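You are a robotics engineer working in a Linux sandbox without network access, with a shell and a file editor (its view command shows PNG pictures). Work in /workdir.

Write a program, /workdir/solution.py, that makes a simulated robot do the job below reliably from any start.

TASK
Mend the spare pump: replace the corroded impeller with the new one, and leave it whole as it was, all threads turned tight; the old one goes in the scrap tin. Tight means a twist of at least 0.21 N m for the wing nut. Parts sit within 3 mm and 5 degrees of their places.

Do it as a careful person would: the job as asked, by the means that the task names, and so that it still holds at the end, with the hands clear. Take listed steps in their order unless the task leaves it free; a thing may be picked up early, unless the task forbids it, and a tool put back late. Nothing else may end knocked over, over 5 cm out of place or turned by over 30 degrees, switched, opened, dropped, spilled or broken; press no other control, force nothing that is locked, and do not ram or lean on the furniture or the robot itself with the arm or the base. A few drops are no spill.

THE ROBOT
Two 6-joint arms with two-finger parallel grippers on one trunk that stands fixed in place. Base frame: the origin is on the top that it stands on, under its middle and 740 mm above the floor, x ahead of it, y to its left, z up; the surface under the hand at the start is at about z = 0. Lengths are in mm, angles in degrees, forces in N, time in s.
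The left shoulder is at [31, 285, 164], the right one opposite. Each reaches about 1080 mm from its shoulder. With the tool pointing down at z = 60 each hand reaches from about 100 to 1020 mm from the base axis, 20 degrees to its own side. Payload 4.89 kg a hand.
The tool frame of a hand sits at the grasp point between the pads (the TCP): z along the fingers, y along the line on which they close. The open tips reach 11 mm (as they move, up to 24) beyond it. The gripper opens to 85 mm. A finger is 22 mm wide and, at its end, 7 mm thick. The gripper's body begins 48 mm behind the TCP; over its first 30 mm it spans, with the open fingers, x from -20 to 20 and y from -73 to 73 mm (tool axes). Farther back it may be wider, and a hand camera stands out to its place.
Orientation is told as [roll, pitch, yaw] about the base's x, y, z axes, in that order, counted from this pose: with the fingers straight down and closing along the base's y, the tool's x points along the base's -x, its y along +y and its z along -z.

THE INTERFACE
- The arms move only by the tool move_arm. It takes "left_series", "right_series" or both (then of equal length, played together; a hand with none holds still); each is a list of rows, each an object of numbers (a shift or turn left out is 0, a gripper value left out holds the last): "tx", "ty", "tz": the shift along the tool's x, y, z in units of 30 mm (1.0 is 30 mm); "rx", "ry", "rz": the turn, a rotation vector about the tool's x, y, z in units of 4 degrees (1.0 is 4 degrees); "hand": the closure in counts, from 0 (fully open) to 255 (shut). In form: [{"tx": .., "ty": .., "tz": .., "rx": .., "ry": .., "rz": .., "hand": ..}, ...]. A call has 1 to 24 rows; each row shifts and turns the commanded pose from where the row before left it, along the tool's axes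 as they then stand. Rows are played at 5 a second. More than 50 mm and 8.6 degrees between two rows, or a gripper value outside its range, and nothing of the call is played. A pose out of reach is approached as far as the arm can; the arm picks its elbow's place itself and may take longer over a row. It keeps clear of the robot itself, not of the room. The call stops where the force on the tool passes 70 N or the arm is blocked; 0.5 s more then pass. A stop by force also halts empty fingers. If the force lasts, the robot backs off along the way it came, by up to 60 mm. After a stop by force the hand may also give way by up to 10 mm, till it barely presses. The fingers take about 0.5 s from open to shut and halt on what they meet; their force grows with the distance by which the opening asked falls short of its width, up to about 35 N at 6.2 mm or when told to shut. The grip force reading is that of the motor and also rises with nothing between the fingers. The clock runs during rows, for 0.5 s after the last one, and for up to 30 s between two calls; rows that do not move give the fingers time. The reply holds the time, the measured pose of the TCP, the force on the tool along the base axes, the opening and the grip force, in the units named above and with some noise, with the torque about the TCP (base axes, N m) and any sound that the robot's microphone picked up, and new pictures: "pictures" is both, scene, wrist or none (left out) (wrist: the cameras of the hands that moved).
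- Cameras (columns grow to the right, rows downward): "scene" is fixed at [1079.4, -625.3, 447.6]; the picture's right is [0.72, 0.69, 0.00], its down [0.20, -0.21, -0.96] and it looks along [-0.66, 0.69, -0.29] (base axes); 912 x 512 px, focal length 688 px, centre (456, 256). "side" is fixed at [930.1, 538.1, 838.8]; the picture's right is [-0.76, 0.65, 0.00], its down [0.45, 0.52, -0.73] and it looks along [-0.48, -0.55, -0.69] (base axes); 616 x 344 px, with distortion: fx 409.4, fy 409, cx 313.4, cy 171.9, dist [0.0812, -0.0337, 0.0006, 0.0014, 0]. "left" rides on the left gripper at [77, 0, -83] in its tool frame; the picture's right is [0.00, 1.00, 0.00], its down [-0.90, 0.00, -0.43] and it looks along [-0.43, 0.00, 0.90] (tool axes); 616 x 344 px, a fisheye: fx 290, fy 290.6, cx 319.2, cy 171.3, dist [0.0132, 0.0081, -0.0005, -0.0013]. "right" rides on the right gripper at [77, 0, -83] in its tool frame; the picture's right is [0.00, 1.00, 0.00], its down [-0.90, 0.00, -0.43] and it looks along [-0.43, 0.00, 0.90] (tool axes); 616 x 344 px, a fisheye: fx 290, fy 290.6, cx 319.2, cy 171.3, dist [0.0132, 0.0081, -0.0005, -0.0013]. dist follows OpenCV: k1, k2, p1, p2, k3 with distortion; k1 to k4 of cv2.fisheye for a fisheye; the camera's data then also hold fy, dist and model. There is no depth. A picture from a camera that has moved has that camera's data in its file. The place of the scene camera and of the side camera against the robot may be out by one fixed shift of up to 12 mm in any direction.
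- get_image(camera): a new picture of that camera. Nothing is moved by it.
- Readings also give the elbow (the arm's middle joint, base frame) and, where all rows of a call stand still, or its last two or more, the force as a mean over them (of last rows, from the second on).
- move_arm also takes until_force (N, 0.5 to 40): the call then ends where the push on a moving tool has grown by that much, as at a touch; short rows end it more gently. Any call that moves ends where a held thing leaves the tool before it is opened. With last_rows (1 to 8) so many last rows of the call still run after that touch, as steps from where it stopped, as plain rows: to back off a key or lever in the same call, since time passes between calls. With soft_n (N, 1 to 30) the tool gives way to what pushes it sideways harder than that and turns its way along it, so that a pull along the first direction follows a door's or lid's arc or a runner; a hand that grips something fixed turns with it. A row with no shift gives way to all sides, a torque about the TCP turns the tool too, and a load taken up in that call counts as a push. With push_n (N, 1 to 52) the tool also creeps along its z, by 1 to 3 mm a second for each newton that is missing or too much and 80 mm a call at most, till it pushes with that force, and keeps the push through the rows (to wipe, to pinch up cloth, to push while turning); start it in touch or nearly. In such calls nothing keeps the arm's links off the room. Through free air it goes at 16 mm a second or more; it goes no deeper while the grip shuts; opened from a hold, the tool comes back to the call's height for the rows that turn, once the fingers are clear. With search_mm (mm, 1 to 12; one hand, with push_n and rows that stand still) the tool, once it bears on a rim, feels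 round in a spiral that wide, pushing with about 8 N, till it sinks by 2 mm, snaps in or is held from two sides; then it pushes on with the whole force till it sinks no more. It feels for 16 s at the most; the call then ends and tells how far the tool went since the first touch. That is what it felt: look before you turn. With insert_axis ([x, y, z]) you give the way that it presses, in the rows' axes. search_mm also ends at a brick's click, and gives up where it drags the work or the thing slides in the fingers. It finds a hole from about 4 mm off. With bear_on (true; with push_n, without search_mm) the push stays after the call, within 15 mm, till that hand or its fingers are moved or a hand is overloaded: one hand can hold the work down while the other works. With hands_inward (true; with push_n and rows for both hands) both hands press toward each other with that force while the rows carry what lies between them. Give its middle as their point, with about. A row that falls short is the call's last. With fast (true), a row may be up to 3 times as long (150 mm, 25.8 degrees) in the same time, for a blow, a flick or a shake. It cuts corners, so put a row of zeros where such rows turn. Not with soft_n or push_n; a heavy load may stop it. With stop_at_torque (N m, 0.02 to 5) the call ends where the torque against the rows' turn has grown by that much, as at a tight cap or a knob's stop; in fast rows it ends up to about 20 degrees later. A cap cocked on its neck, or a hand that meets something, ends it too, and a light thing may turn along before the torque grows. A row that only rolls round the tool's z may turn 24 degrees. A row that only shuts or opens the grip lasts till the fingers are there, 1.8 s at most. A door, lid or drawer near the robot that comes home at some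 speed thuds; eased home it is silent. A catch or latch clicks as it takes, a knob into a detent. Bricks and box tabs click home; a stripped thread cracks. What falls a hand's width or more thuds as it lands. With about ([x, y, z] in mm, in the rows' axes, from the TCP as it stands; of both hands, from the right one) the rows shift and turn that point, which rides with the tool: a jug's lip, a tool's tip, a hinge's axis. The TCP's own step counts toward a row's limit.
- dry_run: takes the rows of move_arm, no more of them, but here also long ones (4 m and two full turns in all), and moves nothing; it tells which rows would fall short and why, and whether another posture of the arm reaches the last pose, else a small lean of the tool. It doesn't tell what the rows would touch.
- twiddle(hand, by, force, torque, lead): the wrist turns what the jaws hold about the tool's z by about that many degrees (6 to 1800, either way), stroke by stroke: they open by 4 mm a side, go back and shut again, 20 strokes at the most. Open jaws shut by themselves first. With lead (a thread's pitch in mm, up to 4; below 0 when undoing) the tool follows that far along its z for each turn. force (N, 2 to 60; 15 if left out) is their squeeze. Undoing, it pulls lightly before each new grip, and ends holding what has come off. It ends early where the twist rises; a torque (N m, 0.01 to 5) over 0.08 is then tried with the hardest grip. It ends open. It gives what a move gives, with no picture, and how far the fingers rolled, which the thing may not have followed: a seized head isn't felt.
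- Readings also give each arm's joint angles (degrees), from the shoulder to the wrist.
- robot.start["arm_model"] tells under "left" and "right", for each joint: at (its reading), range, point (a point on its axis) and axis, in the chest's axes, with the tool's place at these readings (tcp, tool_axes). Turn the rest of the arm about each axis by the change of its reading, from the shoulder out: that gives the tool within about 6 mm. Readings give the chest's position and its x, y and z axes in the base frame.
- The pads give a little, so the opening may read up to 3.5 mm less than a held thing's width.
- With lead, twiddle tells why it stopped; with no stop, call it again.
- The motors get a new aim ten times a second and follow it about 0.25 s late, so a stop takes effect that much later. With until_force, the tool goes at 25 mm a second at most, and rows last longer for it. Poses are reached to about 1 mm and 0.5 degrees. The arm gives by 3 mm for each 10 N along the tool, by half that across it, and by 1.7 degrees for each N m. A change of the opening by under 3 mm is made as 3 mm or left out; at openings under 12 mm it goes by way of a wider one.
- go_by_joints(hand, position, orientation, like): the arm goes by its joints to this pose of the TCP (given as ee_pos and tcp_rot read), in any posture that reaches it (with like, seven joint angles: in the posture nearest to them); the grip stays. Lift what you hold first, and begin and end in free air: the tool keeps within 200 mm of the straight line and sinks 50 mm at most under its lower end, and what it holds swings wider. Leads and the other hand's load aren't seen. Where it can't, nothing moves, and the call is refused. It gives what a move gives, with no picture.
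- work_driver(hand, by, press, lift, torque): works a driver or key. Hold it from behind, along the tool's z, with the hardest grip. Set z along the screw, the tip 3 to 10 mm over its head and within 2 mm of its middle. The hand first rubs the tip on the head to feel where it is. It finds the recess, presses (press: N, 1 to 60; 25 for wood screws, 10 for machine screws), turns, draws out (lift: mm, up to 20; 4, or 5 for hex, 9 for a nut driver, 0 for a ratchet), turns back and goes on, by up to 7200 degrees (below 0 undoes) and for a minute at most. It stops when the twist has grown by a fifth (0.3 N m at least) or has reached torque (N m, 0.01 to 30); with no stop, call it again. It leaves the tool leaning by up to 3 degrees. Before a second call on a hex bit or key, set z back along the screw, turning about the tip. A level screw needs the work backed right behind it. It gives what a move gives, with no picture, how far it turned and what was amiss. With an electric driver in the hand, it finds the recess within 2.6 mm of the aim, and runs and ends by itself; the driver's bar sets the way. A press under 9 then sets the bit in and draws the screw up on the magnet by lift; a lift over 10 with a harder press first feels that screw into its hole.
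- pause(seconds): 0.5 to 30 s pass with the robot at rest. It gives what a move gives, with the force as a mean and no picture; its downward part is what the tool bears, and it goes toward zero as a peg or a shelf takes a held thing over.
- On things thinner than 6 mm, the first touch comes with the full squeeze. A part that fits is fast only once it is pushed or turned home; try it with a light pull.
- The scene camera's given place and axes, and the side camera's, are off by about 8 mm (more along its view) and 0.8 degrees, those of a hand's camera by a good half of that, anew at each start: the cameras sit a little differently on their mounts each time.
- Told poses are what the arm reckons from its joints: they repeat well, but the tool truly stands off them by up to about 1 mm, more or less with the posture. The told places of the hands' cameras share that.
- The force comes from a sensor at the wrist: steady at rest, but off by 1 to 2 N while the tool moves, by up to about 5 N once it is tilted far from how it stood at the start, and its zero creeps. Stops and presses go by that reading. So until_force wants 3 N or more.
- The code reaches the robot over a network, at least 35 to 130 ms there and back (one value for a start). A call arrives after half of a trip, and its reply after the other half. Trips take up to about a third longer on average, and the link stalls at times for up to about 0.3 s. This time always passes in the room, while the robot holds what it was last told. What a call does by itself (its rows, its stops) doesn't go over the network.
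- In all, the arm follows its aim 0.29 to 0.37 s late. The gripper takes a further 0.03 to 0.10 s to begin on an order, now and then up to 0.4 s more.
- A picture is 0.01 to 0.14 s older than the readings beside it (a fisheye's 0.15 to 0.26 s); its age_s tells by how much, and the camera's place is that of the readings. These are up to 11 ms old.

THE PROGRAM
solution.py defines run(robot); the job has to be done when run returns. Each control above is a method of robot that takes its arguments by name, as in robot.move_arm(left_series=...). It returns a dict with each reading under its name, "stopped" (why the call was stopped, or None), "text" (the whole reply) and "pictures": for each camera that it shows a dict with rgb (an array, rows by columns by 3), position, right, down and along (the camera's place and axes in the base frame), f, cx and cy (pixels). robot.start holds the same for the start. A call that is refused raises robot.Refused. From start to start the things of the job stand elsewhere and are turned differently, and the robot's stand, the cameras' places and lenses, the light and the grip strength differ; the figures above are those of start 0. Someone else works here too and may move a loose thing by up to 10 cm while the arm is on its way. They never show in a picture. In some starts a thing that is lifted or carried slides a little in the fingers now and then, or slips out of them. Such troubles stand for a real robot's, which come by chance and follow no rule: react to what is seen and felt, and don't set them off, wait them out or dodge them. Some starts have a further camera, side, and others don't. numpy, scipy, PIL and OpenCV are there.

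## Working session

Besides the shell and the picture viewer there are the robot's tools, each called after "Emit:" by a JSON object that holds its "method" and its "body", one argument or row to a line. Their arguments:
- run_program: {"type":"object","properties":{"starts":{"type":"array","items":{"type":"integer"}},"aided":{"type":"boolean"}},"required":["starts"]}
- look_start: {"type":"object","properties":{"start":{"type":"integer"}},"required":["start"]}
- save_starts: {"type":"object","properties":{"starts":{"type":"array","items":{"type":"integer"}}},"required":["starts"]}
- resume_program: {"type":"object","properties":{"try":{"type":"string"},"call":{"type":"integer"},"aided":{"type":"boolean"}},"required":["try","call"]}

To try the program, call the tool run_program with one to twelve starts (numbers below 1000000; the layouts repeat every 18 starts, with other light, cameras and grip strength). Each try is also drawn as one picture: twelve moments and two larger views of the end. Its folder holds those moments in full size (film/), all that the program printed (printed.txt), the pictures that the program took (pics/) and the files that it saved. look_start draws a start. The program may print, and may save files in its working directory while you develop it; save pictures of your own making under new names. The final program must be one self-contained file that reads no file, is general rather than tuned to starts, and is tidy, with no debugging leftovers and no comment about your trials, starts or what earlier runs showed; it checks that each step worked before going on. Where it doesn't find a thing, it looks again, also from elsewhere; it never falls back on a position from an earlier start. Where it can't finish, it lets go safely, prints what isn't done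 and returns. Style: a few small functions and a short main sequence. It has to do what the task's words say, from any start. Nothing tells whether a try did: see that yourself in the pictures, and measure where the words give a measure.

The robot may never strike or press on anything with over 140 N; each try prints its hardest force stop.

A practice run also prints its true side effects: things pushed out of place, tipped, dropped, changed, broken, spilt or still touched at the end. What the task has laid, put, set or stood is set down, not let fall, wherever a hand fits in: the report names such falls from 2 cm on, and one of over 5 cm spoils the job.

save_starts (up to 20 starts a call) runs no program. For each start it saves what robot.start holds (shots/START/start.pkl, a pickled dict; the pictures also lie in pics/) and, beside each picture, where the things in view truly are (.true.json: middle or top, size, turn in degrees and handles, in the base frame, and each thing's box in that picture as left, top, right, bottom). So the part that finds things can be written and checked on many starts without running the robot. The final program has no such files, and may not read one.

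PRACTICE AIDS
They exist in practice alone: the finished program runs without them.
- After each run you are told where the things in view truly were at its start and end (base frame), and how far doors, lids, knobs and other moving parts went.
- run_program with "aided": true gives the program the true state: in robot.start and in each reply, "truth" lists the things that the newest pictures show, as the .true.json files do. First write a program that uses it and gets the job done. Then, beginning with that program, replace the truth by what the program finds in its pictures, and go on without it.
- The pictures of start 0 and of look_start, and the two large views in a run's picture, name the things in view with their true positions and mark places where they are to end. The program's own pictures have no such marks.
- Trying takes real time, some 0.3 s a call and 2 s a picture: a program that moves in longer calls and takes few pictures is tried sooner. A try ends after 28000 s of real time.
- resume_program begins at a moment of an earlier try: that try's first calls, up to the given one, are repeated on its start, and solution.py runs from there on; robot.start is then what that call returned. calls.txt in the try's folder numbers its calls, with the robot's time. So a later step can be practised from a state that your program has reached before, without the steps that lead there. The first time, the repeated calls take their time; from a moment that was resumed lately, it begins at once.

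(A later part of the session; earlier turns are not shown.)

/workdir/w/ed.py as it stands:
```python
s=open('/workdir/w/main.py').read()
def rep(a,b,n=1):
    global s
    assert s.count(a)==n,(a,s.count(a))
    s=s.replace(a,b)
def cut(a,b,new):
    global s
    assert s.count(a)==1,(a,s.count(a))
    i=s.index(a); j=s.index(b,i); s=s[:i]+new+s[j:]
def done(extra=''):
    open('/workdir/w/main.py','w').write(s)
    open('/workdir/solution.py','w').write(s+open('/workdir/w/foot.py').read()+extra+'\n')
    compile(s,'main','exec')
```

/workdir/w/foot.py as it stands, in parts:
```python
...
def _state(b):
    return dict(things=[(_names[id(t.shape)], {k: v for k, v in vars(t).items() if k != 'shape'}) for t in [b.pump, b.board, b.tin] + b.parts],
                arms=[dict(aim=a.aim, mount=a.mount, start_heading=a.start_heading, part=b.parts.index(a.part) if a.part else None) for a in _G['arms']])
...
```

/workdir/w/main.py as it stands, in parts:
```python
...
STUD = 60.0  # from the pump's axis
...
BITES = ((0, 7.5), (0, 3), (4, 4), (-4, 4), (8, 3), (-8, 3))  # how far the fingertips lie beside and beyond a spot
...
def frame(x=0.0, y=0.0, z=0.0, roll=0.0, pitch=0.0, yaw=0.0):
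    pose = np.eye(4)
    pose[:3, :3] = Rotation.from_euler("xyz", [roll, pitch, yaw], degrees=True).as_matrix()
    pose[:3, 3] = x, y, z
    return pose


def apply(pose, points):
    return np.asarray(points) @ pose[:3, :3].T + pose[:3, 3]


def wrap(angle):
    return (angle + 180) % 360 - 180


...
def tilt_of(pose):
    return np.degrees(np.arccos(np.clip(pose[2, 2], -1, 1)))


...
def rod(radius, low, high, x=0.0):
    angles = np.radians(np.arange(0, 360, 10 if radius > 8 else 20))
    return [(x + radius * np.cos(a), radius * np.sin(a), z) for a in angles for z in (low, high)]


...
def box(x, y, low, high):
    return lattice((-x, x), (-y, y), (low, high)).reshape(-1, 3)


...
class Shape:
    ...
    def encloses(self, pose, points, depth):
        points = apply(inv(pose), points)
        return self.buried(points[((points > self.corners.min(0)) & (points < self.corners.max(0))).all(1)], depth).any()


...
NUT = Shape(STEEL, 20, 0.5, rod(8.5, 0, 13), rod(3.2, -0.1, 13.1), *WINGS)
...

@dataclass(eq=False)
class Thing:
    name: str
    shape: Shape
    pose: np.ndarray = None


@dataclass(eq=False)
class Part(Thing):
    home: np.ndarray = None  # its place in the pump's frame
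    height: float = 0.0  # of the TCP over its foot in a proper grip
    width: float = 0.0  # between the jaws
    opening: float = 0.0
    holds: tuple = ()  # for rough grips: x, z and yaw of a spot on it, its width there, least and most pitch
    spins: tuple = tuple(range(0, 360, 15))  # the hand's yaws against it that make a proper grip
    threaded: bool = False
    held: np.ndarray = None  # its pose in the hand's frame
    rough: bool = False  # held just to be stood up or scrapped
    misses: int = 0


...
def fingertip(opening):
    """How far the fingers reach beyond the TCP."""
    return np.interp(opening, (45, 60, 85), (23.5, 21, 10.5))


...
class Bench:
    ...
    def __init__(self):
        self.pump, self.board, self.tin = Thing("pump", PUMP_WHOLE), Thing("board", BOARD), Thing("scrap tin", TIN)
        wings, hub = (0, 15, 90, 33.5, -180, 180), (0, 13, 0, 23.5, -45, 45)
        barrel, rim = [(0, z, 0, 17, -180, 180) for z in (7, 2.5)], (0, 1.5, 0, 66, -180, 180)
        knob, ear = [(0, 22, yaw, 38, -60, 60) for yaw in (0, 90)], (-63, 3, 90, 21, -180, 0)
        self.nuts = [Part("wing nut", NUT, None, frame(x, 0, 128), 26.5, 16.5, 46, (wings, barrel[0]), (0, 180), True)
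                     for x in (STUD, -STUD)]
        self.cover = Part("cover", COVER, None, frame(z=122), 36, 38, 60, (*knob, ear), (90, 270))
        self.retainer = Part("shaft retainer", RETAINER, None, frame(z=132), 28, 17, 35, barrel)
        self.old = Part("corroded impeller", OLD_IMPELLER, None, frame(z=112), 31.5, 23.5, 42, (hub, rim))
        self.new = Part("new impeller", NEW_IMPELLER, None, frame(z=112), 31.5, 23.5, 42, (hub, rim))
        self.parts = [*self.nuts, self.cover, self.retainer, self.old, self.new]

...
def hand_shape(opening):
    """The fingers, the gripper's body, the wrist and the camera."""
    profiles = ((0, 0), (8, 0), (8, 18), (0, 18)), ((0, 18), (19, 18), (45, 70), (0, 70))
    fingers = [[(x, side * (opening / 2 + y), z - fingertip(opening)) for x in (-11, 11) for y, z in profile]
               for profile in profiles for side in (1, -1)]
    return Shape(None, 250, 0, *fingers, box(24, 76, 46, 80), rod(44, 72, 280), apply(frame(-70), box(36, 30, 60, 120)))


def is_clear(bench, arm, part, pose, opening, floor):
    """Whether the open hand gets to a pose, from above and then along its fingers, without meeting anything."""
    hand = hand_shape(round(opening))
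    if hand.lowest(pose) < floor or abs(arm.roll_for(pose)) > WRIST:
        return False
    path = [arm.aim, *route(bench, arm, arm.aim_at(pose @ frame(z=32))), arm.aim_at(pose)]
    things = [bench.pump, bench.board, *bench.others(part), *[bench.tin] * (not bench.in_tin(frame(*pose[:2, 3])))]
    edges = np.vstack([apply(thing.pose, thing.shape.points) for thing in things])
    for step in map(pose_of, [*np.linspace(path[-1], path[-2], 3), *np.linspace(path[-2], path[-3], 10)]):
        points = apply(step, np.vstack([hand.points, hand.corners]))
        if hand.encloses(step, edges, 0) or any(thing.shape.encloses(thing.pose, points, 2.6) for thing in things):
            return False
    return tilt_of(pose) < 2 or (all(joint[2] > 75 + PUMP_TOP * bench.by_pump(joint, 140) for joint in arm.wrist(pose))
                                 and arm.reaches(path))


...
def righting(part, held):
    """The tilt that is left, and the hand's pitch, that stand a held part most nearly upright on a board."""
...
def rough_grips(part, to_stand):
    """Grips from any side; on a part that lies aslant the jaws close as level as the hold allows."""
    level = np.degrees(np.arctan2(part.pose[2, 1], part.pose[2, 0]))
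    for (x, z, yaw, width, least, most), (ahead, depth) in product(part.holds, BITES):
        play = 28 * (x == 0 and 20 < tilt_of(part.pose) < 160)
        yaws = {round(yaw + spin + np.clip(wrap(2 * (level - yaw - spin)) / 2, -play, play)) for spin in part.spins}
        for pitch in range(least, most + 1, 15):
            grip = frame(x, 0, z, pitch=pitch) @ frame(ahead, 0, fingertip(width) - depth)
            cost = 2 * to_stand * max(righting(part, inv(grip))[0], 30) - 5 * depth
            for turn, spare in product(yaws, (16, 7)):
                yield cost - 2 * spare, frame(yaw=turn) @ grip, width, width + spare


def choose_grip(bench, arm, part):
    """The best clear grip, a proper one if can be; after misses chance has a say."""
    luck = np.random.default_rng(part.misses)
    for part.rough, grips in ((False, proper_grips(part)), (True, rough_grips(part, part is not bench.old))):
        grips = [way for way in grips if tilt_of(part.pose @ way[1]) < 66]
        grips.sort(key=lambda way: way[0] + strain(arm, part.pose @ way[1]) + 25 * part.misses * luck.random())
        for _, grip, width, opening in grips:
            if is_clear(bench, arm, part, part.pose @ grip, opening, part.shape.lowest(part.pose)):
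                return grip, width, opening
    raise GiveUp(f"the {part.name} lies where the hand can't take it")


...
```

```bash
cd /workdir/w; cat > e3.py <<'E'
from ed import *
rep("box(24, 76, 46, 80), rod(44, 72, 280), apply(frame(-70), box(36, 30, 60, 120)))", "box(21, 73, 47, 80), rod(42, 74, 280), apply(frame(-70), box(35, 30, 60, 120)))")
rep("hand.encloses(step, edges, 0)", "hand.encloses(step, edges, 0.5)")
cut("        wings, hub = (0, 15, 90", "        self.cover = Part(", '''        wings, ends = Hold(15, 33.5, yaw=90), Hold(10.5, 21, roll=90, pitches=(-90, 90))
        knob = [Hold(22, 38, yaw=yaw, pitches=(-60, 60)) for yaw in (0, 90)]
        ear = Hold(3, 21, x=-63, yaw=90, pitches=(-180, 0))
        sleeve = Hold(7, 17), Hold(2.5, 17), Hold(7.2, 14.4, roll=90, pitches=(0, 0))
        wheel = Hold(13, 23.5, pitches=(-45, 45)), Hold(1.5, 66)
        self.nuts = [Part("wing nut", NUT, None, frame(x, 0, 128), 26.5, 16.5, 46, (wings, sleeve[0], ends), (0, 180), True)
                     for x in (STUD, -STUD)]
''')
rep("28, 17, 35, barrel)", "28, 17, 35, sleeve)")
rep("42, (hub, rim))", "42, wheel)", 2)
rep("    holds: tuple = ()  # for rough grips: x, z and yaw of a spot on it, its width there, least and most pitch\n", "    holds: tuple = ()\n")
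rep('''@dataclass(eq=False)
class Part(Thing):''', '''@dataclass
class Hold:
    """A spot on a part for a rough grip."""
    z: float
    width: float
    x: float = 0.0
    roll: float = 0.0
    yaw: float = 0.0
    pitches: tuple = (-180, 180)  # of the hand, about the line on which its jaws close


@dataclass(eq=False)
class Part(Thing):''')
cut("    for (x, z, yaw, width, least, most), (ahead, depth)", "def choose_grip(", '''    for hold, (ahead, depth) in product(part.holds, BITES):
        play = 28 * (hold.x == hold.roll == 0 and 20 < tilt_of(part.pose) < 160)
        yaws = [hold.yaw + spin for spin in part.spins]
        yaws = {round(yaw + np.clip(wrap(2 * (level - yaw)) / 2, -play, play)) for yaw in yaws}
        for pitch in range(hold.pitches[0], hold.pitches[1] + 1, 15):
            grip = frame(hold.x, 0, hold.z, hold.roll) @ frame(pitch=pitch) @ frame(ahead, 0, fingertip(hold.width) - depth)
            cost = 2 * to_stand * max(righting(part, inv(grip))[0], 30) - 5 * depth
            for yaw, spare in product(yaws, (16, 7)):
                yield cost - 2 * spare, frame(yaw=yaw) @ grip, hold.width, hold.width + spare


''')
done()
E
python3 e3.py; timeout 560 python3 tg6.py '026_*'; timeout 300 python3 tg5.py
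```

```text
79 same of 102
DIFF 026_start12 363 new impeller 414 210 27 t177 r326 | R tilt 61 yaw -3 phi 120 w 66 82 2s | R tilt 60 yaw 28 phi 120 w 66 82 2s
DIFF 026_start12 649 wing nut 480 39 23 t139 r143 | R tilt 42 yaw -175 phi 105 w 17 33 2s | R tilt 55 yaw 2 phi 90 w 17 24 1s
DIFF 026_start12 670 wing nut 480 39 23 t141 r143 | R tilt 44 yaw -173 phi 105 w 17 33 1s | R tilt 58 yaw 4 phi 90 w 17 24 1s
DIFF 026_start12 691 wing nut 480 39 23 t141 r143 | R tilt 44 yaw -174 phi 105 w 17 33 2s | R tilt 6 yaw 166 phi 135 w 33.5 49.5 1s
DIFF 026_start12 734 wing nut 489 43 23 t141 r144 | R tilt 21 yaw 165 phi 135 w 17 33 2s | R tilt 58 yaw -23 phi 90 w 17 24 1s
DIFF 026_start12 758 wing nut 489 43 23 t142 r144 | R tilt 31 yaw -17 phi 120 w 17 33 1s | R tilt 58 yaw -23 phi 90 w 17 24 1s
DIFF 026_start12 779 wing nut 489 43 23 t142 r144 | R tilt 7 yaw 139 phi 135 w 33.5 49.5 1s | R tilt 7 yaw -41 phi 135 w 33.5 49.5 1s
DIFF 026_start16 157 wing nut 444 47 8 t87 r95 | R tilt 27 yaw -30 phi 60 w 33.5 49.5 1s | R tilt 54 yaw 61 phi 90 w 21 37 1s
DIFF 026_start16 178 wing nut 452 37 9 t91 r84 | R tilt 1 yaw -67 phi 90 w 33.5 49.5 1s | R tilt 16 yaw -67 phi 75 w 33.5 49.5 1s
DIFF 026_start16 198 wing nut 452 38 8 t89 r84 | R tilt 2 yaw -65 phi 90 w 33.5 49.5 1s | R tilt 14 yaw -65 phi 75 w 33.5 49.5 1s
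DIFF 026_start16 240 wing nut 450 35 8 t86 r82 | R tilt 26 yaw -61 phi 60 w 33.5 49.5 2s | R tilt 11 yaw -61 phi 75 w 33.5 40.5 1s
DIFF 026_start16 262 wing nut 446 35 10 t93 r82 | R tilt 3 yaw -59 phi 90 w 33.5 49.5 1s | R tilt 49 yaw 29 phi 90 w 21 28 2s
DIFF 026_start16 283 wing nut 449 36 8 t93 r83 | R tilt 3 yaw -52 phi 90 w 33.5 49.5 1s | NONE 1s
DIFF 026_start17 156 wing nut 365 24 0 t0 r62 | R tilt 30 yaw 18 phi 30 w 33.5 49.5 4s | R tilt 45 yaw -162 phi 45 w 33.5 49.5 2s
DIFF 026_start17 286 shaft retainer 269 109 9 t0 r171 | P tilt 0 yaw -40 phi 0 w 17 35 0s | P tilt 0 yaw -25 phi 0 w 17 35 0s
DIFF 026_start5 184 shaft retainer 408 51 129 t103 r28 | R tilt 13 yaw 89 phi 90 w 17 33 3s | R tilt 14 yaw 90 phi 90 w 17 33 1s
DIFF 026_start5 205 shaft retainer 407 50 129 t105 r28 | R tilt 15 yaw 90 phi 90 w 17 33 1s | R tilt 16 yaw 90 phi 90 w 17 33 1s
DIFF 026_start7 197 shaft retainer 457 41 24 t177 r64 | R tilt 33 yaw -89 phi 150 w 17 33 6s | R tilt 63 yaw 91 phi 120 w 17 33 2s
DIFF 026_start8 536 wing nut 381 9 9 t90 r127 | R tilt 30 yaw -138 phi 120 w 33.5 49.5 5s | R tilt 6 yaw -48 phi 90 w 21 37 2s
DIFF 026_start8 560 wing nut 376 13 9 t90 r132 | R tilt 0 yaw -97 phi 90 w 33.5 49.5 1s | R tilt 30 yaw 83 phi 60 w 33.5 49.5 1s
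DIFF 026_start8 580 wing nut 376 13 6 t85 r133 | R tilt 10 yaw -98 phi 75 w 33.5 49.5 1s | R tilt 25 yaw 82 phi 60 w 33.5 49.5 1s
DIFF 026_start8 601 wing nut 376 12 8 t88 r132 | R tilt 2 yaw -97 phi 90 w 33.5 49.5 1s | R tilt 58 yaw 83 phi 30 w 33.5 40.5 1s
DIFF 026_start8 931 wing nut 428 -94 8 t90 r104 | R tilt 15 yaw -70 phi 75 w 33.5 49.5 2s | R tilt 30 yaw -70 phi 60 w 33.5 49.5 1s
wing nut -62 -49 r79 t0 axis-az 142 tilt 45 phi 45 w 17 33 1s
wing nut 65 -22 r68 t90 axis-az 81 tilt 53 phi 90 w 21 37 2s
shaft retainer -5 68 r68 t0 axis-az 266 tilt 30 phi 30 w 17 33 5s
shaft retainer 57 34 r67 t90 axis-az 168 tilt 15 phi 105 w 17 33 2s
wing nut 69 -26 r73 t0 axis-az 21 tilt 30 phi 30 w 17 33 1s
wing nut 39 -59 r70 t90 axis-az 144 NONE 1s
shaft retainer -67 -16 r69 t0 axis-az 166 tilt 30 phi 30 w 17 33 4s
shaft retainer -58 -58 r83 t90 axis-az 324 tilt 45 phi 45 w 17 33 2s
wing nut -65 27 r70 t0 axis-az 202 tilt 60 phi 60 w 33.5 49.5 1s
wing nut 46 -50 r68 t90 axis-az 174 tilt 15 phi 105 w 33.5 49.5 1s
shaft retainer 63 -18 r66 t0 axis-az 16 tilt 30 phi 30 w 17 33 5s
shaft retainer 50 53 r73 t90 axis-az 80 tilt 45 phi 90 w 14.4 30.4 5s
wing nut 30 63 r69 t0 axis-az 295 tilt 30 phi 30 w 17 33 2s
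wing nut 54 -61 r82 t90 axis-az 251 tilt 7 phi 90 w 21 37 1s
shaft retainer 34 -61 r70 t0 axis-az 61 tilt 15 phi 15 w 17 33 3s
shaft retainer -14 -68 r69 t90 axis-az 176 tilt 15 phi 105 w 17 33 4s
wing nut -65 -29 r71 t0 axis-az 156 tilt 30 phi 30 w 17 33 1s
wing nut 36 -54 r65 t90 axis-az 167 NONE 1s
shaft retainer -63 46 r78 t0 axis-az 216 tilt 15 phi 15 w 17 33 3s
shaft retainer 64 25 r68 t90 axis-az 147 tilt 30 phi 120 w 17 33 5s
wing nut 69 49 r85 t0 axis-az 324 tilt 30 phi 30 w 33.5 49.5 2s
wing nut 65 40 r76 t90 axis-az 231 tilt 22 phi 90 w 21 37 1s
shaft retainer -44 49 r66 t0 axis-az 228 tilt 45 phi 45 w 17 33 4s
shaft retainer 58 50 r77 t90 axis-az 176 tilt 15 phi 105 w 17 33 3s
wing nut -34 62 r71 t0 axis-az 241 tilt 30 phi 30 w 33.5 49.5 1s
wing nut -48 64 r80 t90 axis-az 196 tilt 15 phi 105 w 33.5 49.5 1s
shaft retainer -67 4 r67 t0 axis-az 183 tilt 30 phi 30 w 17 33 3s
shaft retainer -22 -65 r69 t90 axis-az 63 NONE 3s
wing nut 49 -66 r82 t0 axis-az 53 tilt 0 phi 0 w 17 33 1s
wing nut 70 23 r73 t90 axis-az 79 NONE 1s
shaft retainer -67 -44 r80 t0 axis-az 147 tilt 15 phi 15 w 17 33 3s
shaft retainer 51 -36 r63 t90 axis-az 187 tilt 15 phi 105 w 17 33 3s
wing nut 40 63 r75 t0 axis-az 302 tilt 30 phi 30 w 33.5 49.5 1s
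wing nut -70 26 r75 t90 axis-az 77 tilt 38 phi 90 w 21 37 1s
shaft retainer -42 -59 r73 t0 axis-az 126 tilt 15 phi 15 w 17 33 4s
shaft retainer -38 61 r72 t90 axis-az 125 tilt 45 phi 90 w 14.4 30.4 3s
wing nut 30 64 r71 t0 axis-az 295 tilt 30 phi 30 w 33.5 49.5 2s
wing nut -20 -66 r69 t90 axis-az 179 tilt 15 phi 105 w 33.5 49.5 1s
shaft retainer -67 6 r67 t0 axis-az 185 tilt 30 phi 30 w 17 33 3s
shaft retainer 39 54 r66 t90 axis-az 194 tilt 30 phi 120 w 17 33 4s
```

```bash
cd /workdir/w; python3 -c "
from ed import *
done('_DROP.update(nut=0.5, edge=1, most=1)')"; tail -2 ../solution.py
```

```text
        _pk.dump(_SHOTS, open('views.pkl', 'wb')); _pk.dump(_G.get('hunts', []), open('hunts.pkl', 'wb'))
_DROP.update(nut=0.5, edge=1, most=1)
```

Emit:
{"method": "run_program", "body": {
  "starts": [8,10,12,14,16,1,2,3],
  "aided": true
}}

```text
start 8: the program ran to its end; ended at 102 s after 46 calls; force stops 0; side effects: none; picture: runs/027_start8/film.png
truly, at the start (base frame, mm): pump motor middle [503.0, -26.0, 71.0], turned 70.0 degrees; new impeller middle [573.0, 179.0, 19.0], turned -64.0 degrees; pump cover middle [503.0, -26.0, 138.0], turned 70.0 degrees; wing nut middle [524.0, 30.0, 139.0], turned 70.0 degrees; wing nut middle [482.0, -82.0, 139.0], turned 70.0 degrees; spare scrap top [564.0, -235.0, 4.0], turned 95.0 degrees; scrap tin middle [564.0, -235.0, 16.0], turned 95.0 degrees; pump board middle [540.0, 305.0, 5.0], turned 85.0 degrees; spare pump leaflet middle [214.0, -81.0, 133.0], turned 79.0 degrees
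truly, at the end (base frame, mm): pump motor middle [503.0, -26.0, 71.0], turned 70.0 degrees; new impeller middle [573.0, 179.0, 19.0], turned -64.0 degrees; pump cover middle [503.0, -26.0, 138.0], turned 70.0 degrees; wing nut middle [524.0, 30.0, 139.0], turned 70.0 degrees; wing nut middle [482.0, -82.0, 139.0], turned 70.0 degrees; spare scrap top [564.0, -235.0, 4.0], turned 95.0 degrees; scrap tin middle [564.0, -235.0, 16.0], turned 95.0 degrees; spare pump leaflet middle [214.0, -81.0, 133.0], turned 79.0 degrees; pump board middle [540.0, 305.0, 5.0], turned 85.0 degrees
^^^^^^^^^^^^^^^^^^
  File "solution.py", line 1087, in open_pump
    take_off(bench, left, nut, PUMP_COVERED)
    ~~~~~~~~^^^^^^^^^^^^^^^^^^^^^^^^^^^^^^^^
  File "solution.py", line 1071, in take_off
    move(bench, arm, part, put)
    ~~~~^^^^^^^^^^^^^^^^^^^^^^^
  File "solution.py", line 1212, in w
    if name in ('move', 'hunt', 'pick'): _pk.dump(_state(a[0]), open(f"state{_G['n']}.pkl", 'wb'))
                                         ~~~~~~~~^^^^^^^^^^^^^^^^^^^^^^^^^^^^^^^^^^^^^^^^^^^^^^^^^
_pickle.PicklingError: Can't pickle <class '<run_path>.Hold'>: import of module '<run_path>' failed

start 10: the program ran to its end; ended at 103 s after 46 calls; force stops 0; side effects: none; picture: runs/027_start10/film.png
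truly, at the start (base frame, mm): pump motor middle [522.0, -44.0, 71.0], turned 115.0 degrees; new impeller middle [419.0, 296.0, 19.0], turned -118.0 degrees; pump cover middle [522.0, -44.0, 138.0], turned 115.0 degrees; wing nut middle [497.0, 11.0, 139.0], turned 115.0 degrees; wing nut middle [547.0, -98.0, 139.0], turned 115.0 degrees; spare scrap top [555.0, -245.0, 4.0], turned 87.0 degrees; pump board middle [577.0, 233.0, 5.0], turned 97.0 degrees; scrap tin middle [555.0, -245.0, 16.0], turned 87.0 degrees; spare pump leaflet middle [269.0, -10.0, 133.0], turned 94.0 degrees
truly, at the end (base frame, mm): pump motor middle [522.0, -44.0, 71.0], turned 115.0 degrees; new impeller middle [419.0, 296.0, 19.0], turned -118.0 degrees; pump cover middle [522.0, -44.0, 138.0], turned 115.0 degrees; wing nut middle [497.0, 11.0, 139.0], turned 115.0 degrees; wing nut middle [547.0, -98.0, 139.0], turned 115.0 degrees; spare scrap top [555.0, -245.0, 4.0], turned 87.0 degrees; scrap tin middle [555.0, -245.0, 16.0], turned 87.0 degrees; spare pump leaflet middle [269.0, -10.0, 133.0], turned 94.0 degrees; pump board middle [577.0, 233.0, 5.0], turned 97.0 degrees
^^^^^^^^^^^^^^^^^^
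  File "solution.py", line 1087, in open_pump
    take_off(bench, left, nut, PUMP_COVERED)
    ~~~~~~~~^^^^^^^^^^^^^^^^^^^^^^^^^^^^^^^^
  File "solution.py", line 1071, in take_off
    move(bench, arm, part, put)
    ~~~~^^^^^^^^^^^^^^^^^^^^^^^
  File "solution.py", line 1212, in w
    if name in ('move', 'hunt', 'pick'): _pk.dump(_state(a[0]), open(f"state{_G['n']}.pkl", 'wb'))
                                         ~~~~~~~~^^^^^^^^^^^^^^^^^^^^^^^^^^^^^^^^^^^^^^^^^^^^^^^^^
_pickle.PicklingError: Can't pickle <class '<run_path>.Hold'>: import of module '<run_path>' failed

start 12: the program ran to its end; ended at 103 s after 46 calls; force stops 0; side effects: none; picture: runs/027_start12/film.png
truly, at the start (base frame, mm): pump motor middle [526.0, -95.0, 71.0], turned 81.0 degrees; new impeller middle [493.0, 320.0, 19.0], turned 108.0 degrees; pump cover middle [526.0, -95.0, 138.0], turned 81.0 degrees; wing nut middle [535.0, -36.0, 139.0], turned 81.0 degrees; wing nut middle [517.0, -154.0, 139.0], turned 81.0 degrees; spare scrap top [485.0, -326.0, 4.0], turned 84.0 degrees; scrap tin middle [485.0, -326.0, 16.0], turned 84.0 degrees; pump board middle [528.0, 199.0, 5.0], turned 101.0 degrees
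truly, at the end (base frame, mm): pump motor middle [526.0, -95.0, 71.0], turned 81.0 degrees; new impeller middle [493.0, 320.0, 19.0], turned 108.0 degrees; pump cover middle [526.0, -95.0, 138.0], turned 81.0 degrees; wing nut middle [535.0, -36.0, 139.0], turned 81.0 degrees; wing nut middle [517.0, -154.0, 139.0], turned 81.0 degrees; spare scrap top [485.0, -326.0, 4.0], turned 84.0 degrees; scrap tin middle [485.0, -326.0, 16.0], turned 84.0 degrees; spare pump leaflet middle [212.0, -107.0, 133.0], turned 89.0 degrees; pump board middle [528.0, 199.0, 5.0], turned 101.0 degrees
^^^^^^^^^^^^^^^^^^
  File "solution.py", line 1087, in open_pump
    take_off(bench, left, nut, PUMP_COVERED)
    ~~~~~~~~^^^^^^^^^^^^^^^^^^^^^^^^^^^^^^^^
  File "solution.py", line 1071, in take_off
    move(bench, arm, part, put)
    ~~~~^^^^^^^^^^^^^^^^^^^^^^^
  File "solution.py", line 1212, in w
    if name in ('move', 'hunt', 'pick'): _pk.dump(_state(a[0]), open(f"state{_G['n']}.pkl", 'wb'))
                                         ~~~~~~~~^^^^^^^^^^^^^^^^^^^^^^^^^^^^^^^^^^^^^^^^^^^^^^^^^
_pickle.PicklingError: Can't pickle <class '<run_path>.Hold'>: import of module '<run_path>' failed

start 14: the program ran to its end; ended at 101 s after 46 calls; force stops 0; side effects: none; picture: runs/027_start14/film.png
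truly, at the start (base frame, mm): pump motor middle [549.0, -7.0, 71.0], turned 142.0 degrees; new impeller middle [538.0, 214.0, 19.0], turned -150.0 degrees; pump cover middle [549.0, -7.0, 138.0], turned 142.0 degrees; wing nut middle [501.0, 30.0, 139.0], turned 142.0 degrees; wing nut middle [596.0, -44.0, 139.0], turned 142.0 degrees; spare scrap top [490.0, -240.0, 4.0], turned 54.0 degrees; pump board middle [522.0, 292.0, 5.0], turned 93.0 degrees; scrap tin middle [490.0, -240.0, 16.0], turned 54.0 degrees
truly, at the end (base frame, mm): pump motor middle [549.0, -7.0, 71.0], turned 142.0 degrees; new impeller middle [538.0, 214.0, 19.0], turned -150.0 degrees; pump cover middle [549.0, -7.0, 138.0], turned 142.0 degrees; wing nut middle [501.0, 30.0, 139.0], turned 142.0 degrees; wing nut middle [596.0, -44.0, 139.0], turned 142.0 degrees; spare scrap top [490.0, -240.0, 4.0], turned 54.0 degrees; scrap tin middle [490.0, -240.0, 16.0], turned 54.0 degrees; spare pump leaflet middle [217.0, -94.0, 133.0], turned 98.0 degrees; pump board middle [522.0, 292.0, 5.0], turned 93.0 degrees
^^^^^^^^^^^^^^^^^^
  File "solution.py", line 1087, in open_pump
    take_off(bench, left, nut, PUMP_COVERED)
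    ~~~~~~~~^^^^^^^^^^^^^^^^^^^^^^^^^^^^^^^^
  File "solution.py", line 1071, in take_off
    move(bench, arm, part, put)
    ~~~~^^^^^^^^^^^^^^^^^^^^^^^
  File "solution.py", line 1212, in w
    if name in ('move', 'hunt', 'pick'): _pk.dump(_state(a[0]), open(f"state{_G['n']}.pkl", 'wb'))
                                         ~~~~~~~~^^^^^^^^^^^^^^^^^^^^^^^^^^^^^^^^^^^^^^^^^^^^^^^^^
_pickle.PicklingError: Can't pickle <class '<run_path>.Hold'>: import of module '<run_path>' failed

start 16: the program ran to its end; ended at 101 s after 46 calls; force stops 0; side effects: none; picture: runs/027_start16/film.png
truly, at the start (base frame, mm): pump motor middle [457.0, -47.0, 71.0], turned 83.0 degrees; new impeller middle [583.0, 181.0, 19.0], turned -117.0 degrees; pump cover middle [458.0, -47.0, 138.0], turned 83.0 degrees; wing nut middle [465.0, 13.0, 139.0], turned 83.0 degrees; wing nut middle [450.0, -106.0, 139.0], turned 83.0 degrees; spare scrap top [463.0, -250.0, 4.0], turned 55.0 degrees; scrap tin middle [463.0, -250.0, 16.0], turned 55.0 degrees; pump board middle [529.0, 241.0, 5.0], turned 99.0 degrees; spare pump leaflet middle [207.0, 35.0, 133.0], turned 93.0 degrees
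truly, at the end (base frame, mm): pump motor middle [457.0, -47.0, 71.0], turned 83.0 degrees; new impeller middle [583.0, 181.0, 19.0], turned -117.0 degrees; pump cover middle [458.0, -47.0, 138.0], turned 83.0 degrees; wing nut middle [465.0, 13.0, 139.0], turned 83.0 degrees; wing nut middle [450.0, -106.0, 139.0], turned 83.0 degrees; spare scrap top [463.0, -250.0, 4.0], turned 55.0 degrees; scrap tin middle [463.0, -250.0, 16.0], turned 55.0 degrees; spare pump leaflet middle [207.0, 35.0, 133.0], turned 93.0 degrees; pump board middle [529.0, 241.0, 5.0], turned 99.0 degrees
^^^^^^^^^^^^^^^^^^
  File "solution.py", line 1087, in open_pump
    take_off(bench, left, nut, PUMP_COVERED)
    ~~~~~~~~^^^^^^^^^^^^^^^^^^^^^^^^^^^^^^^^
  File "solution.py", line 1071, in take_off
    move(bench, arm, part, put)
    ~~~~^^^^^^^^^^^^^^^^^^^^^^^
  File "solution.py", line 1212, in w
    if name in ('move', 'hunt', 'pick'): _pk.dump(_state(a[0]), open(f"state{_G['n']}.pkl", 'wb'))
                                         ~~~~~~~~^^^^^^^^^^^^^^^^^^^^^^^^^^^^^^^^^^^^^^^^^^^^^^^^^
_pickle.PicklingError: Can't pickle <class '<run_path>.Hold'>: import of module '<run_path>' failed

start 1: the program ran to its end; ended at 101 s after 46 calls; force stops 0; side effects: none; picture: runs/027_start1/film.png
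truly, at the start (base frame, mm): pump motor middle [412.0, 15.0, 71.0], turned 123.0 degrees; new impeller middle [554.0, 224.0, 19.0], turned -8.0 degrees; pump cover middle [413.0, 15.0, 138.0], turned 123.0 degrees; wing nut middle [380.0, 65.0, 139.0], turned 123.0 degrees; wing nut middle [445.0, -35.0, 139.0], turned 123.0 degrees; spare scrap top [497.0, -213.0, 4.0], turned 101.0 degrees; scrap tin middle [497.0, -213.0, 16.0], turned 101.0 degrees; spare pump leaflet middle [181.0, 115.0, 133.0], turned 92.0 degrees; pump board middle [503.0, 343.0, 5.0], turned 90.0 degrees
truly, at the end (base frame, mm): pump motor middle [412.0, 15.0, 71.0], turned 123.0 degrees; new impeller middle [554.0, 224.0, 19.0], turned -8.0 degrees; pump cover middle [413.0, 15.0, 138.0], turned 123.0 degrees; wing nut middle [380.0, 65.0, 139.0], turned 123.0 degrees; wing nut middle [445.0, -35.0, 139.0], turned 123.0 degrees; spare scrap top [497.0, -213.0, 4.0], turned 101.0 degrees; spare pump leaflet middle [181.0, 115.0, 133.0], turned 92.0 degrees; scrap tin middle [497.0, -213.0, 16.0], turned 101.0 degrees; pump board middle [503.0, 343.0, 5.0], turned 90.0 degrees
^^^^^^^^^^^^^^^^^^
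  File "solution.py", line 1087, in open_pump
    take_off(bench, left, nut, PUMP_COVERED)
    ~~~~~~~~^^^^^^^^^^^^^^^^^^^^^^^^^^^^^^^^
  File "solution.py", line 1071, in take_off
    move(bench, arm, part, put)
    ~~~~^^^^^^^^^^^^^^^^^^^^^^^
  File "solution.py", line 1212, in w
    if name in ('move', 'hunt', 'pick'): _pk.dump(_state(a[0]), open(f"state{_G['n']}.pkl", 'wb'))
                                         ~~~~~~~~^^^^^^^^^^^^^^^^^^^^^^^^^^^^^^^^^^^^^^^^^^^^^^^^^
_pickle.PicklingError: Can't pickle <class '<run_path>.Hold'>: import of module '<run_path>' failed

start 2: the program ran to its end; ended at 99 s after 46 calls; force stops 0; side effects: none; picture: runs/027_start2/film.png
truly, at the start (base frame, mm): pump motor middle [546.0, 64.0, 71.0], turned 117.0 degrees; new impeller middle [552.0, 355.0, 19.0], turned 87.0 degrees; pump cover middle [546.0, 65.0, 138.0], turned 117.0 degrees; wing nut middle [519.0, 118.0, 139.0], turned 117.0 degrees; wing nut middle [574.0, 11.0, 139.0], turned 117.0 degrees; spare scrap top [544.0, -163.0, 4.0], turned 93.0 degrees; scrap tin middle [544.0, -163.0, 16.0], turned 93.0 degrees; pump board middle [537.0, 371.0, 5.0], turned 89.0 degrees
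truly, at the end (base frame, mm): pump motor middle [546.0, 64.0, 71.0], turned 117.0 degrees; new impeller middle [552.0, 355.0, 19.0], turned 87.0 degrees; pump cover middle [546.0, 65.0, 138.0], turned 117.0 degrees; wing nut middle [519.0, 118.0, 139.0], turned 117.0 degrees; wing nut middle [574.0, 11.0, 139.0], turned 117.0 degrees; spare scrap top [544.0, -163.0, 4.0], turned 93.0 degrees; scrap tin middle [544.0, -163.0, 16.0], turned 93.0 degrees; spare pump leaflet middle [232.0, 85.0, 133.0], turned 101.0 degrees; pump board middle [537.0, 371.0, 5.0], turned 89.0 degrees
^^^^^^^^^^^^^^^^^^
  File "solution.py", line 1087, in open_pump
    take_off(bench, left, nut, PUMP_COVERED)
    ~~~~~~~~^^^^^^^^^^^^^^^^^^^^^^^^^^^^^^^^
  File "solution.py", line 1071, in take_off
    move(bench, arm, part, put)
    ~~~~^^^^^^^^^^^^^^^^^^^^^^^
  File "solution.py", line 1212, in w
    if name in ('move', 'hunt', 'pick'): _pk.dump(_state(a[0]), open(f"state{_G['n']}.pkl", 'wb'))
                                         ~~~~~~~~^^^^^^^^^^^^^^^^^^^^^^^^^^^^^^^^^^^^^^^^^^^^^^^^^
_pickle.PicklingError: Can't pickle <class '<run_path>.Hold'>: import of module '<run_path>' failed

start 3: the program ran to its end; ended at 99 s after 46 calls; force stops 0; side effects: none; picture: runs/027_start3/film.png
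truly, at the start (base frame, mm): pump motor middle [483.0, -62.0, 71.0], turned 45.0 degrees; new impeller middle [449.0, 285.0, 19.0], turned 149.0 degrees; pump cover middle [483.0, -62.0, 138.0], turned 45.0 degrees; wing nut middle [526.0, -20.0, 139.0], turned 45.0 degrees; wing nut middle [441.0, -104.0, 139.0], turned 45.0 degrees; spare scrap top [558.0, -276.0, 4.0], turned 75.0 degrees; spare pump leaflet middle [223.0, -25.0, 133.0], turned 99.0 degrees; scrap tin middle [558.0, -276.0, 16.0], turned 75.0 degrees; pump board middle [554.0, 270.0, 5.0], turned 90.0 degrees
truly, at the end (base frame, mm): pump motor middle [483.0, -62.0, 71.0], turned 45.0 degrees; new impeller middle [449.0, 285.0, 19.0], turned 149.0 degrees; pump cover middle [483.0, -62.0, 138.0], turned 45.0 degrees; wing nut middle [526.0, -20.0, 139.0], turned 45.0 degrees; wing nut middle [441.0, -104.0, 139.0], turned 45.0 degrees; spare scrap top [558.0, -276.0, 4.0], turned 75.0 degrees; scrap tin middle [558.0, -276.0, 16.0], turned 75.0 degrees; spare pump leaflet middle [223.0, -25.0, 133.0], turned 99.0 degrees; pump board middle [554.0, 270.0, 5.0], turned 90.0 degrees
^^^^^^^^^^^^^^^^^^
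  File "solution.py", line 1087, in open_pump
    take_off(bench, left, nut, PUMP_COVERED)
    ~~~~~~~~^^^^^^^^^^^^^^^^^^^^^^^^^^^^^^^^
  File "solution.py", line 1071, in take_off
    move(bench, arm, part, put)
    ~~~~^^^^^^^^^^^^^^^^^^^^^^^
  File "solution.py", line 1212, in w
    if name in ('move', 'hunt', 'pick'): _pk.dump(_state(a[0]), open(f"state{_G['n']}.pkl", 'wb'))
                                         ~~~~~~~~^^^^^^^^^^^^^^^^^^^^^^^^^^^^^^^^^^^^^^^^^^^^^^^^^
_pickle.PicklingError: Can't pickle <class '<run_path>.Hold'>: import of module '<run_path>' failed
```

```bash
cd /workdir/w; sed -i "s/for k, v in vars(t).items() if k != 'shape'}/for k, v in vars(t).items() if k not in ('shape', 'holds')}/" foot.py; grep -c "'holds'" foot.py; python3 -c "
from ed import *
done('_DROP.update(nut=0.5, edge=1, most=1)')"; grep -h -E "mount|PUMP_WHOLE \[2\]" ../runs/027_start10/log.txt
```

```text
1
   match PUMP_WHOLE [2] q 0.71 [519.7 -55.6 0.0 y114.7 t0.0] 8.5s
   mount 9.49 0.66 14.96 0.21 -0.17 0.22 [522.1 -44.9 0.0 y114.5 t0.0]
   mount -0.55 1.42 0.26 0.24 0.34 0.16 [521.8 -44.0 0.0 y114.6 t0.0]
```

Emit:
{"method": "run_program", "body": {
  "starts": [8,10,12,14,16,1,2,3],
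  "aided": true
}}

```text
start 8: the program ran to its end; ended at 912 s after 439 calls; force stops 0; side effects: none; picture: runs/028_start8/film.png
truly, at the start (base frame, mm): pump motor middle [503.0, -26.0, 71.0], turned 70.0 degrees; new impeller middle [573.0, 179.0, 19.0], turned -64.0 degrees; pump cover middle [503.0, -26.0, 138.0], turned 70.0 degrees; wing nut middle [524.0, 30.0, 139.0], turned 70.0 degrees; wing nut middle [482.0, -82.0, 139.0], turned 70.0 degrees; spare scrap top [564.0, -235.0, 4.0], turned 95.0 degrees; scrap tin middle [564.0, -235.0, 16.0], turned 95.0 degrees; pump board middle [540.0, 305.0, 5.0], turned 85.0 degrees; spare pump leaflet middle [214.0, -81.0, 133.0], turned 79.0 degrees
truly, at the end (base frame, mm): pump motor middle [502.0, -25.0, 71.0], turned 70.0 degrees; new impeller middle [502.0, -25.0, 122.0], turned -86.0 degrees; pump cover middle [502.0, -25.0, 138.0], turned 69.0 degrees; wing nut middle [523.0, 31.0, 139.0], turned -155.0 degrees; wing nut middle [481.0, -81.0, 139.0], turned -166.0 degrees; corroded impeller middle [563.0, -234.0, 14.0], turned 52.0 degrees; spare scrap top [564.0, -235.0, 4.0], turned 95.0 degrees
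Again: the wing nut slipped out.
The pump is mended.

start 10: the program ran to its end; ended at 539 s after 186 calls; force stops 0; side effects: none; picture: runs/028_start10/film.png
truly, at the start (base frame, mm): pump motor middle [522.0, -44.0, 71.0], turned 115.0 degrees; new impeller middle [419.0, 296.0, 19.0], turned -118.0 degrees; pump cover middle [522.0, -44.0, 138.0], turned 115.0 degrees; wing nut middle [497.0, 11.0, 139.0], turned 115.0 degrees; wing nut middle [547.0, -98.0, 139.0], turned 115.0 degrees; spare scrap top [555.0, -245.0, 4.0], turned 87.0 degrees; pump board middle [577.0, 233.0, 5.0], turned 97.0 degrees; scrap tin middle [555.0, -245.0, 16.0], turned 87.0 degrees; spare pump leaflet middle [269.0, -10.0, 133.0], turned 94.0 degrees
truly, at the end (base frame, mm): pump motor middle [521.0, -44.0, 71.0], turned 114.0 degrees; new impeller middle [419.0, 296.0, 19.0], turned -118.0 degrees; pump cover middle [522.0, -44.0, 138.0], turned 114.0 degrees; wing nut middle [469.0, 128.0, 20.0], turned -63.0 degrees; wing nut middle [538.0, -80.0, 141.0], turned -60.0 degrees; spare scrap top [555.0, -245.0, 4.0], turned 87.0 degrees
Again: the wing nut slipped out.
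Stopped: the wing nut is lost. Not done: open pump, scrap old impeller, fit new impeller, close pump.

start 12: the program ran to its end; ended at 926 s after 435 calls; force stops 0; side effects: none; picture: runs/028_start12/film.png
truly, at the start (base frame, mm): pump motor middle [526.0, -95.0, 71.0], turned 81.0 degrees; new impeller middle [493.0, 320.0, 19.0], turned 108.0 degrees; pump cover middle [526.0, -95.0, 138.0], turned 81.0 degrees; wing nut middle [535.0, -36.0, 139.0], turned 81.0 degrees; wing nut middle [517.0, -154.0, 139.0], turned 81.0 degrees; spare scrap top [485.0, -326.0, 4.0], turned 84.0 degrees; scrap tin middle [485.0, -326.0, 16.0], turned 84.0 degrees; pump board middle [528.0, 199.0, 5.0], turned 101.0 degrees
truly, at the end (base frame, mm): pump motor middle [525.0, -95.0, 71.0], turned 81.0 degrees; new impeller middle [526.0, -95.0, 122.0], turned 63.0 degrees; pump cover middle [526.0, -96.0, 138.0], turned 81.0 degrees; wing nut middle [535.0, -36.0, 139.0], turned 20.0 degrees; wing nut middle [516.0, -154.0, 139.0], turned 13.0 degrees; corroded impeller middle [488.0, -325.0, 14.0], turned 53.0 degrees; spare scrap top [485.0, -326.0, 4.0], turned 84.0 degrees
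Again: the wing nut slipped out.
The pump is mended.

start 14: the program ran to its end; ended at 526 s after 184 calls; force stops 0; side effects: none; picture: runs/028_start14/film.png
truly, at the start (base frame, mm): pump motor middle [549.0, -7.0, 71.0], turned 142.0 degrees; new impeller middle [538.0, 214.0, 19.0], turned -150.0 degrees; pump cover middle [549.0, -7.0, 138.0], turned 142.0 degrees; wing nut middle [501.0, 30.0, 139.0], turned 142.0 degrees; wing nut middle [596.0, -44.0, 139.0], turned 142.0 degrees; spare scrap top [490.0, -240.0, 4.0], turned 54.0 degrees; pump board middle [522.0, 292.0, 5.0], turned 93.0 degrees; scrap tin middle [490.0, -240.0, 16.0], turned 54.0 degrees
truly, at the end (base frame, mm): pump motor middle [548.0, -7.0, 71.0], turned 142.0 degrees; new impeller middle [538.0, 214.0, 19.0], turned -150.0 degrees; pump cover middle [548.0, -7.0, 138.0], turned 142.0 degrees; wing nut middle [409.0, 175.0, 20.0], turned -17.0 degrees; wing nut middle [586.0, -14.0, 136.0], turned -157.0 degrees; spare scrap top [490.0, -240.0, 4.0], turned 54.0 degrees
Again: the wing nut slipped out.
Stopped: the wing nut lies where the hand can't take it. Not done: open pump, scrap old impeller, fit new impeller, close pump.

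start 16: the program ran to its end; ended at 527 s after 185 calls; force stops 0; side effects: none; picture: runs/028_start16/film.png
truly, at the start (base frame, mm): pump motor middle [457.0, -47.0, 71.0], turned 83.0 degrees; new impeller middle [583.0, 181.0, 19.0], turned -117.0 degrees; pump cover middle [458.0, -47.0, 138.0], turned 83.0 degrees; wing nut middle [465.0, 13.0, 139.0], turned 83.0 degrees; wing nut middle [450.0, -106.0, 139.0], turned 83.0 degrees; spare scrap top [463.0, -250.0, 4.0], turned 55.0 degrees; scrap tin middle [463.0, -250.0, 16.0], turned 55.0 degrees; pump board middle [529.0, 241.0, 5.0], turned 99.0 degrees; spare pump leaflet middle [207.0, 35.0, 133.0], turned 93.0 degrees
truly, at the end (base frame, mm): pump motor middle [458.0, -46.0, 71.0], turned 83.0 degrees; new impeller middle [583.0, 181.0, 19.0], turned -117.0 degrees; pump cover middle [458.0, -46.0, 138.0], turned 83.0 degrees; wing nut middle [426.0, 133.0, 20.0], turned -98.0 degrees; wing nut middle [436.0, 14.0, 21.0], turned -107.0 degrees; spare scrap top [463.0, -250.0, 4.0], turned 55.0 degrees
Again: the wing nut slipped out.
Stopped: the wing nut lies where the hand can't take it. Not done: open pump, scrap old impeller, fit new impeller, close pump.

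start 1: the program ran to its end; ended at 1026 s after 476 calls; force stops 0; side effects: none; picture: runs/028_start1/film.png
truly, at the start (base frame, mm): pump motor middle [412.0, 15.0, 71.0], turned 123.0 degrees; new impeller middle [554.0, 224.0, 19.0], turned -8.0 degrees; pump cover middle [413.0, 15.0, 138.0], turned 123.0 degrees; wing nut middle [380.0, 65.0, 139.0], turned 123.0 degrees; wing nut middle [445.0, -35.0, 139.0], turned 123.0 degrees; spare scrap top [497.0, -213.0, 4.0], turned 101.0 degrees; scrap tin middle [497.0, -213.0, 16.0], turned 101.0 degrees; spare pump leaflet middle [181.0, 115.0, 133.0], turned 92.0 degrees; pump board middle [503.0, 343.0, 5.0], turned 90.0 degrees
truly, at the end (base frame, mm): pump motor middle [412.0, 15.0, 71.0], turned 123.0 degrees; new impeller middle [412.0, 15.0, 122.0], turned -37.0 degrees; pump cover middle [412.0, 14.0, 138.0], turned 123.0 degrees; wing nut middle [380.0, 66.0, 139.0], turned 17.0 degrees; wing nut middle [445.0, -35.0, 139.0], turned -162.0 degrees; corroded impeller middle [499.0, -212.0, 14.0], turned 98.0 degrees; spare scrap top [497.0, -213.0, 4.0], turned 101.0 degrees
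Again: the wing nut slipped out.
Again: the hand met something on its way.
Again: the hand met something on its way.
Again: the cover slipped out.
The pump is mended.

start 2: the program ran to its end; ended at 724 s after 374 calls; force stops 0; side effects: none; picture: runs/028_start2/film.png
truly, at the start (base frame, mm): pump motor middle [546.0, 64.0, 71.0], turned 117.0 degrees; new impeller middle [552.0, 355.0, 19.0], turned 87.0 degrees; pump cover middle [546.0, 65.0, 138.0], turned 117.0 degrees; wing nut middle [519.0, 118.0, 139.0], turned 117.0 degrees; wing nut middle [574.0, 11.0, 139.0], turned 117.0 degrees; spare scrap top [544.0, -163.0, 4.0], turned 93.0 degrees; scrap tin middle [544.0, -163.0, 16.0], turned 93.0 degrees; pump board middle [537.0, 371.0, 5.0], turned 89.0 degrees
truly, at the end (base frame, mm): pump motor middle [546.0, 65.0, 71.0], turned 117.0 degrees; new impeller middle [545.0, 65.0, 122.0], turned 52.0 degrees; pump cover middle [546.0, 64.0, 138.0], turned 117.0 degrees; wing nut middle [518.0, 118.0, 139.0], turned 32.0 degrees; wing nut middle [573.0, 12.0, 139.0], turned 28.0 degrees; corroded impeller middle [545.0, -164.0, 14.0], turned 104.0 degrees; spare scrap top [544.0, -163.0, 4.0], turned 93.0 degrees
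The pump is mended.

start 3: the program ran to its end; ended at 894 s after 438 calls; force stops 0; side effects: none; picture: runs/028_start3/film.png
truly, at the start (base frame, mm): pump motor middle [483.0, -62.0, 71.0], turned 45.0 degrees; new impeller middle [449.0, 285.0, 19.0], turned 149.0 degrees; pump cover middle [483.0, -62.0, 138.0], turned 45.0 degrees; wing nut middle [526.0, -20.0, 139.0], turned 45.0 degrees; wing nut middle [441.0, -104.0, 139.0], turned 45.0 degrees; spare scrap top [558.0, -276.0, 4.0], turned 75.0 degrees; spare pump leaflet middle [223.0, -25.0, 133.0], turned 99.0 degrees; scrap tin middle [558.0, -276.0, 16.0], turned 75.0 degrees; pump board middle [554.0, 270.0, 5.0], turned 90.0 degrees
truly, at the end (base frame, mm): pump motor middle [482.0, -62.0, 71.0], turned 44.0 degrees; new impeller middle [482.0, -61.0, 122.0], turned 107.0 degrees; pump cover middle [482.0, -62.0, 138.0], turned 44.0 degrees; wing nut middle [525.0, -20.0, 139.0], turned -157.0 degrees; wing nut middle [439.0, -104.0, 139.0], turned -164.0 degrees; corroded impeller middle [559.0, -276.0, 14.0], turned 23.0 degrees; spare scrap top [558.0, -276.0, 4.0], turned 75.0 degrees
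Again: the shaft retainer is not where it was.
Again: the wing nut slipped out.
The pump is mended.
```

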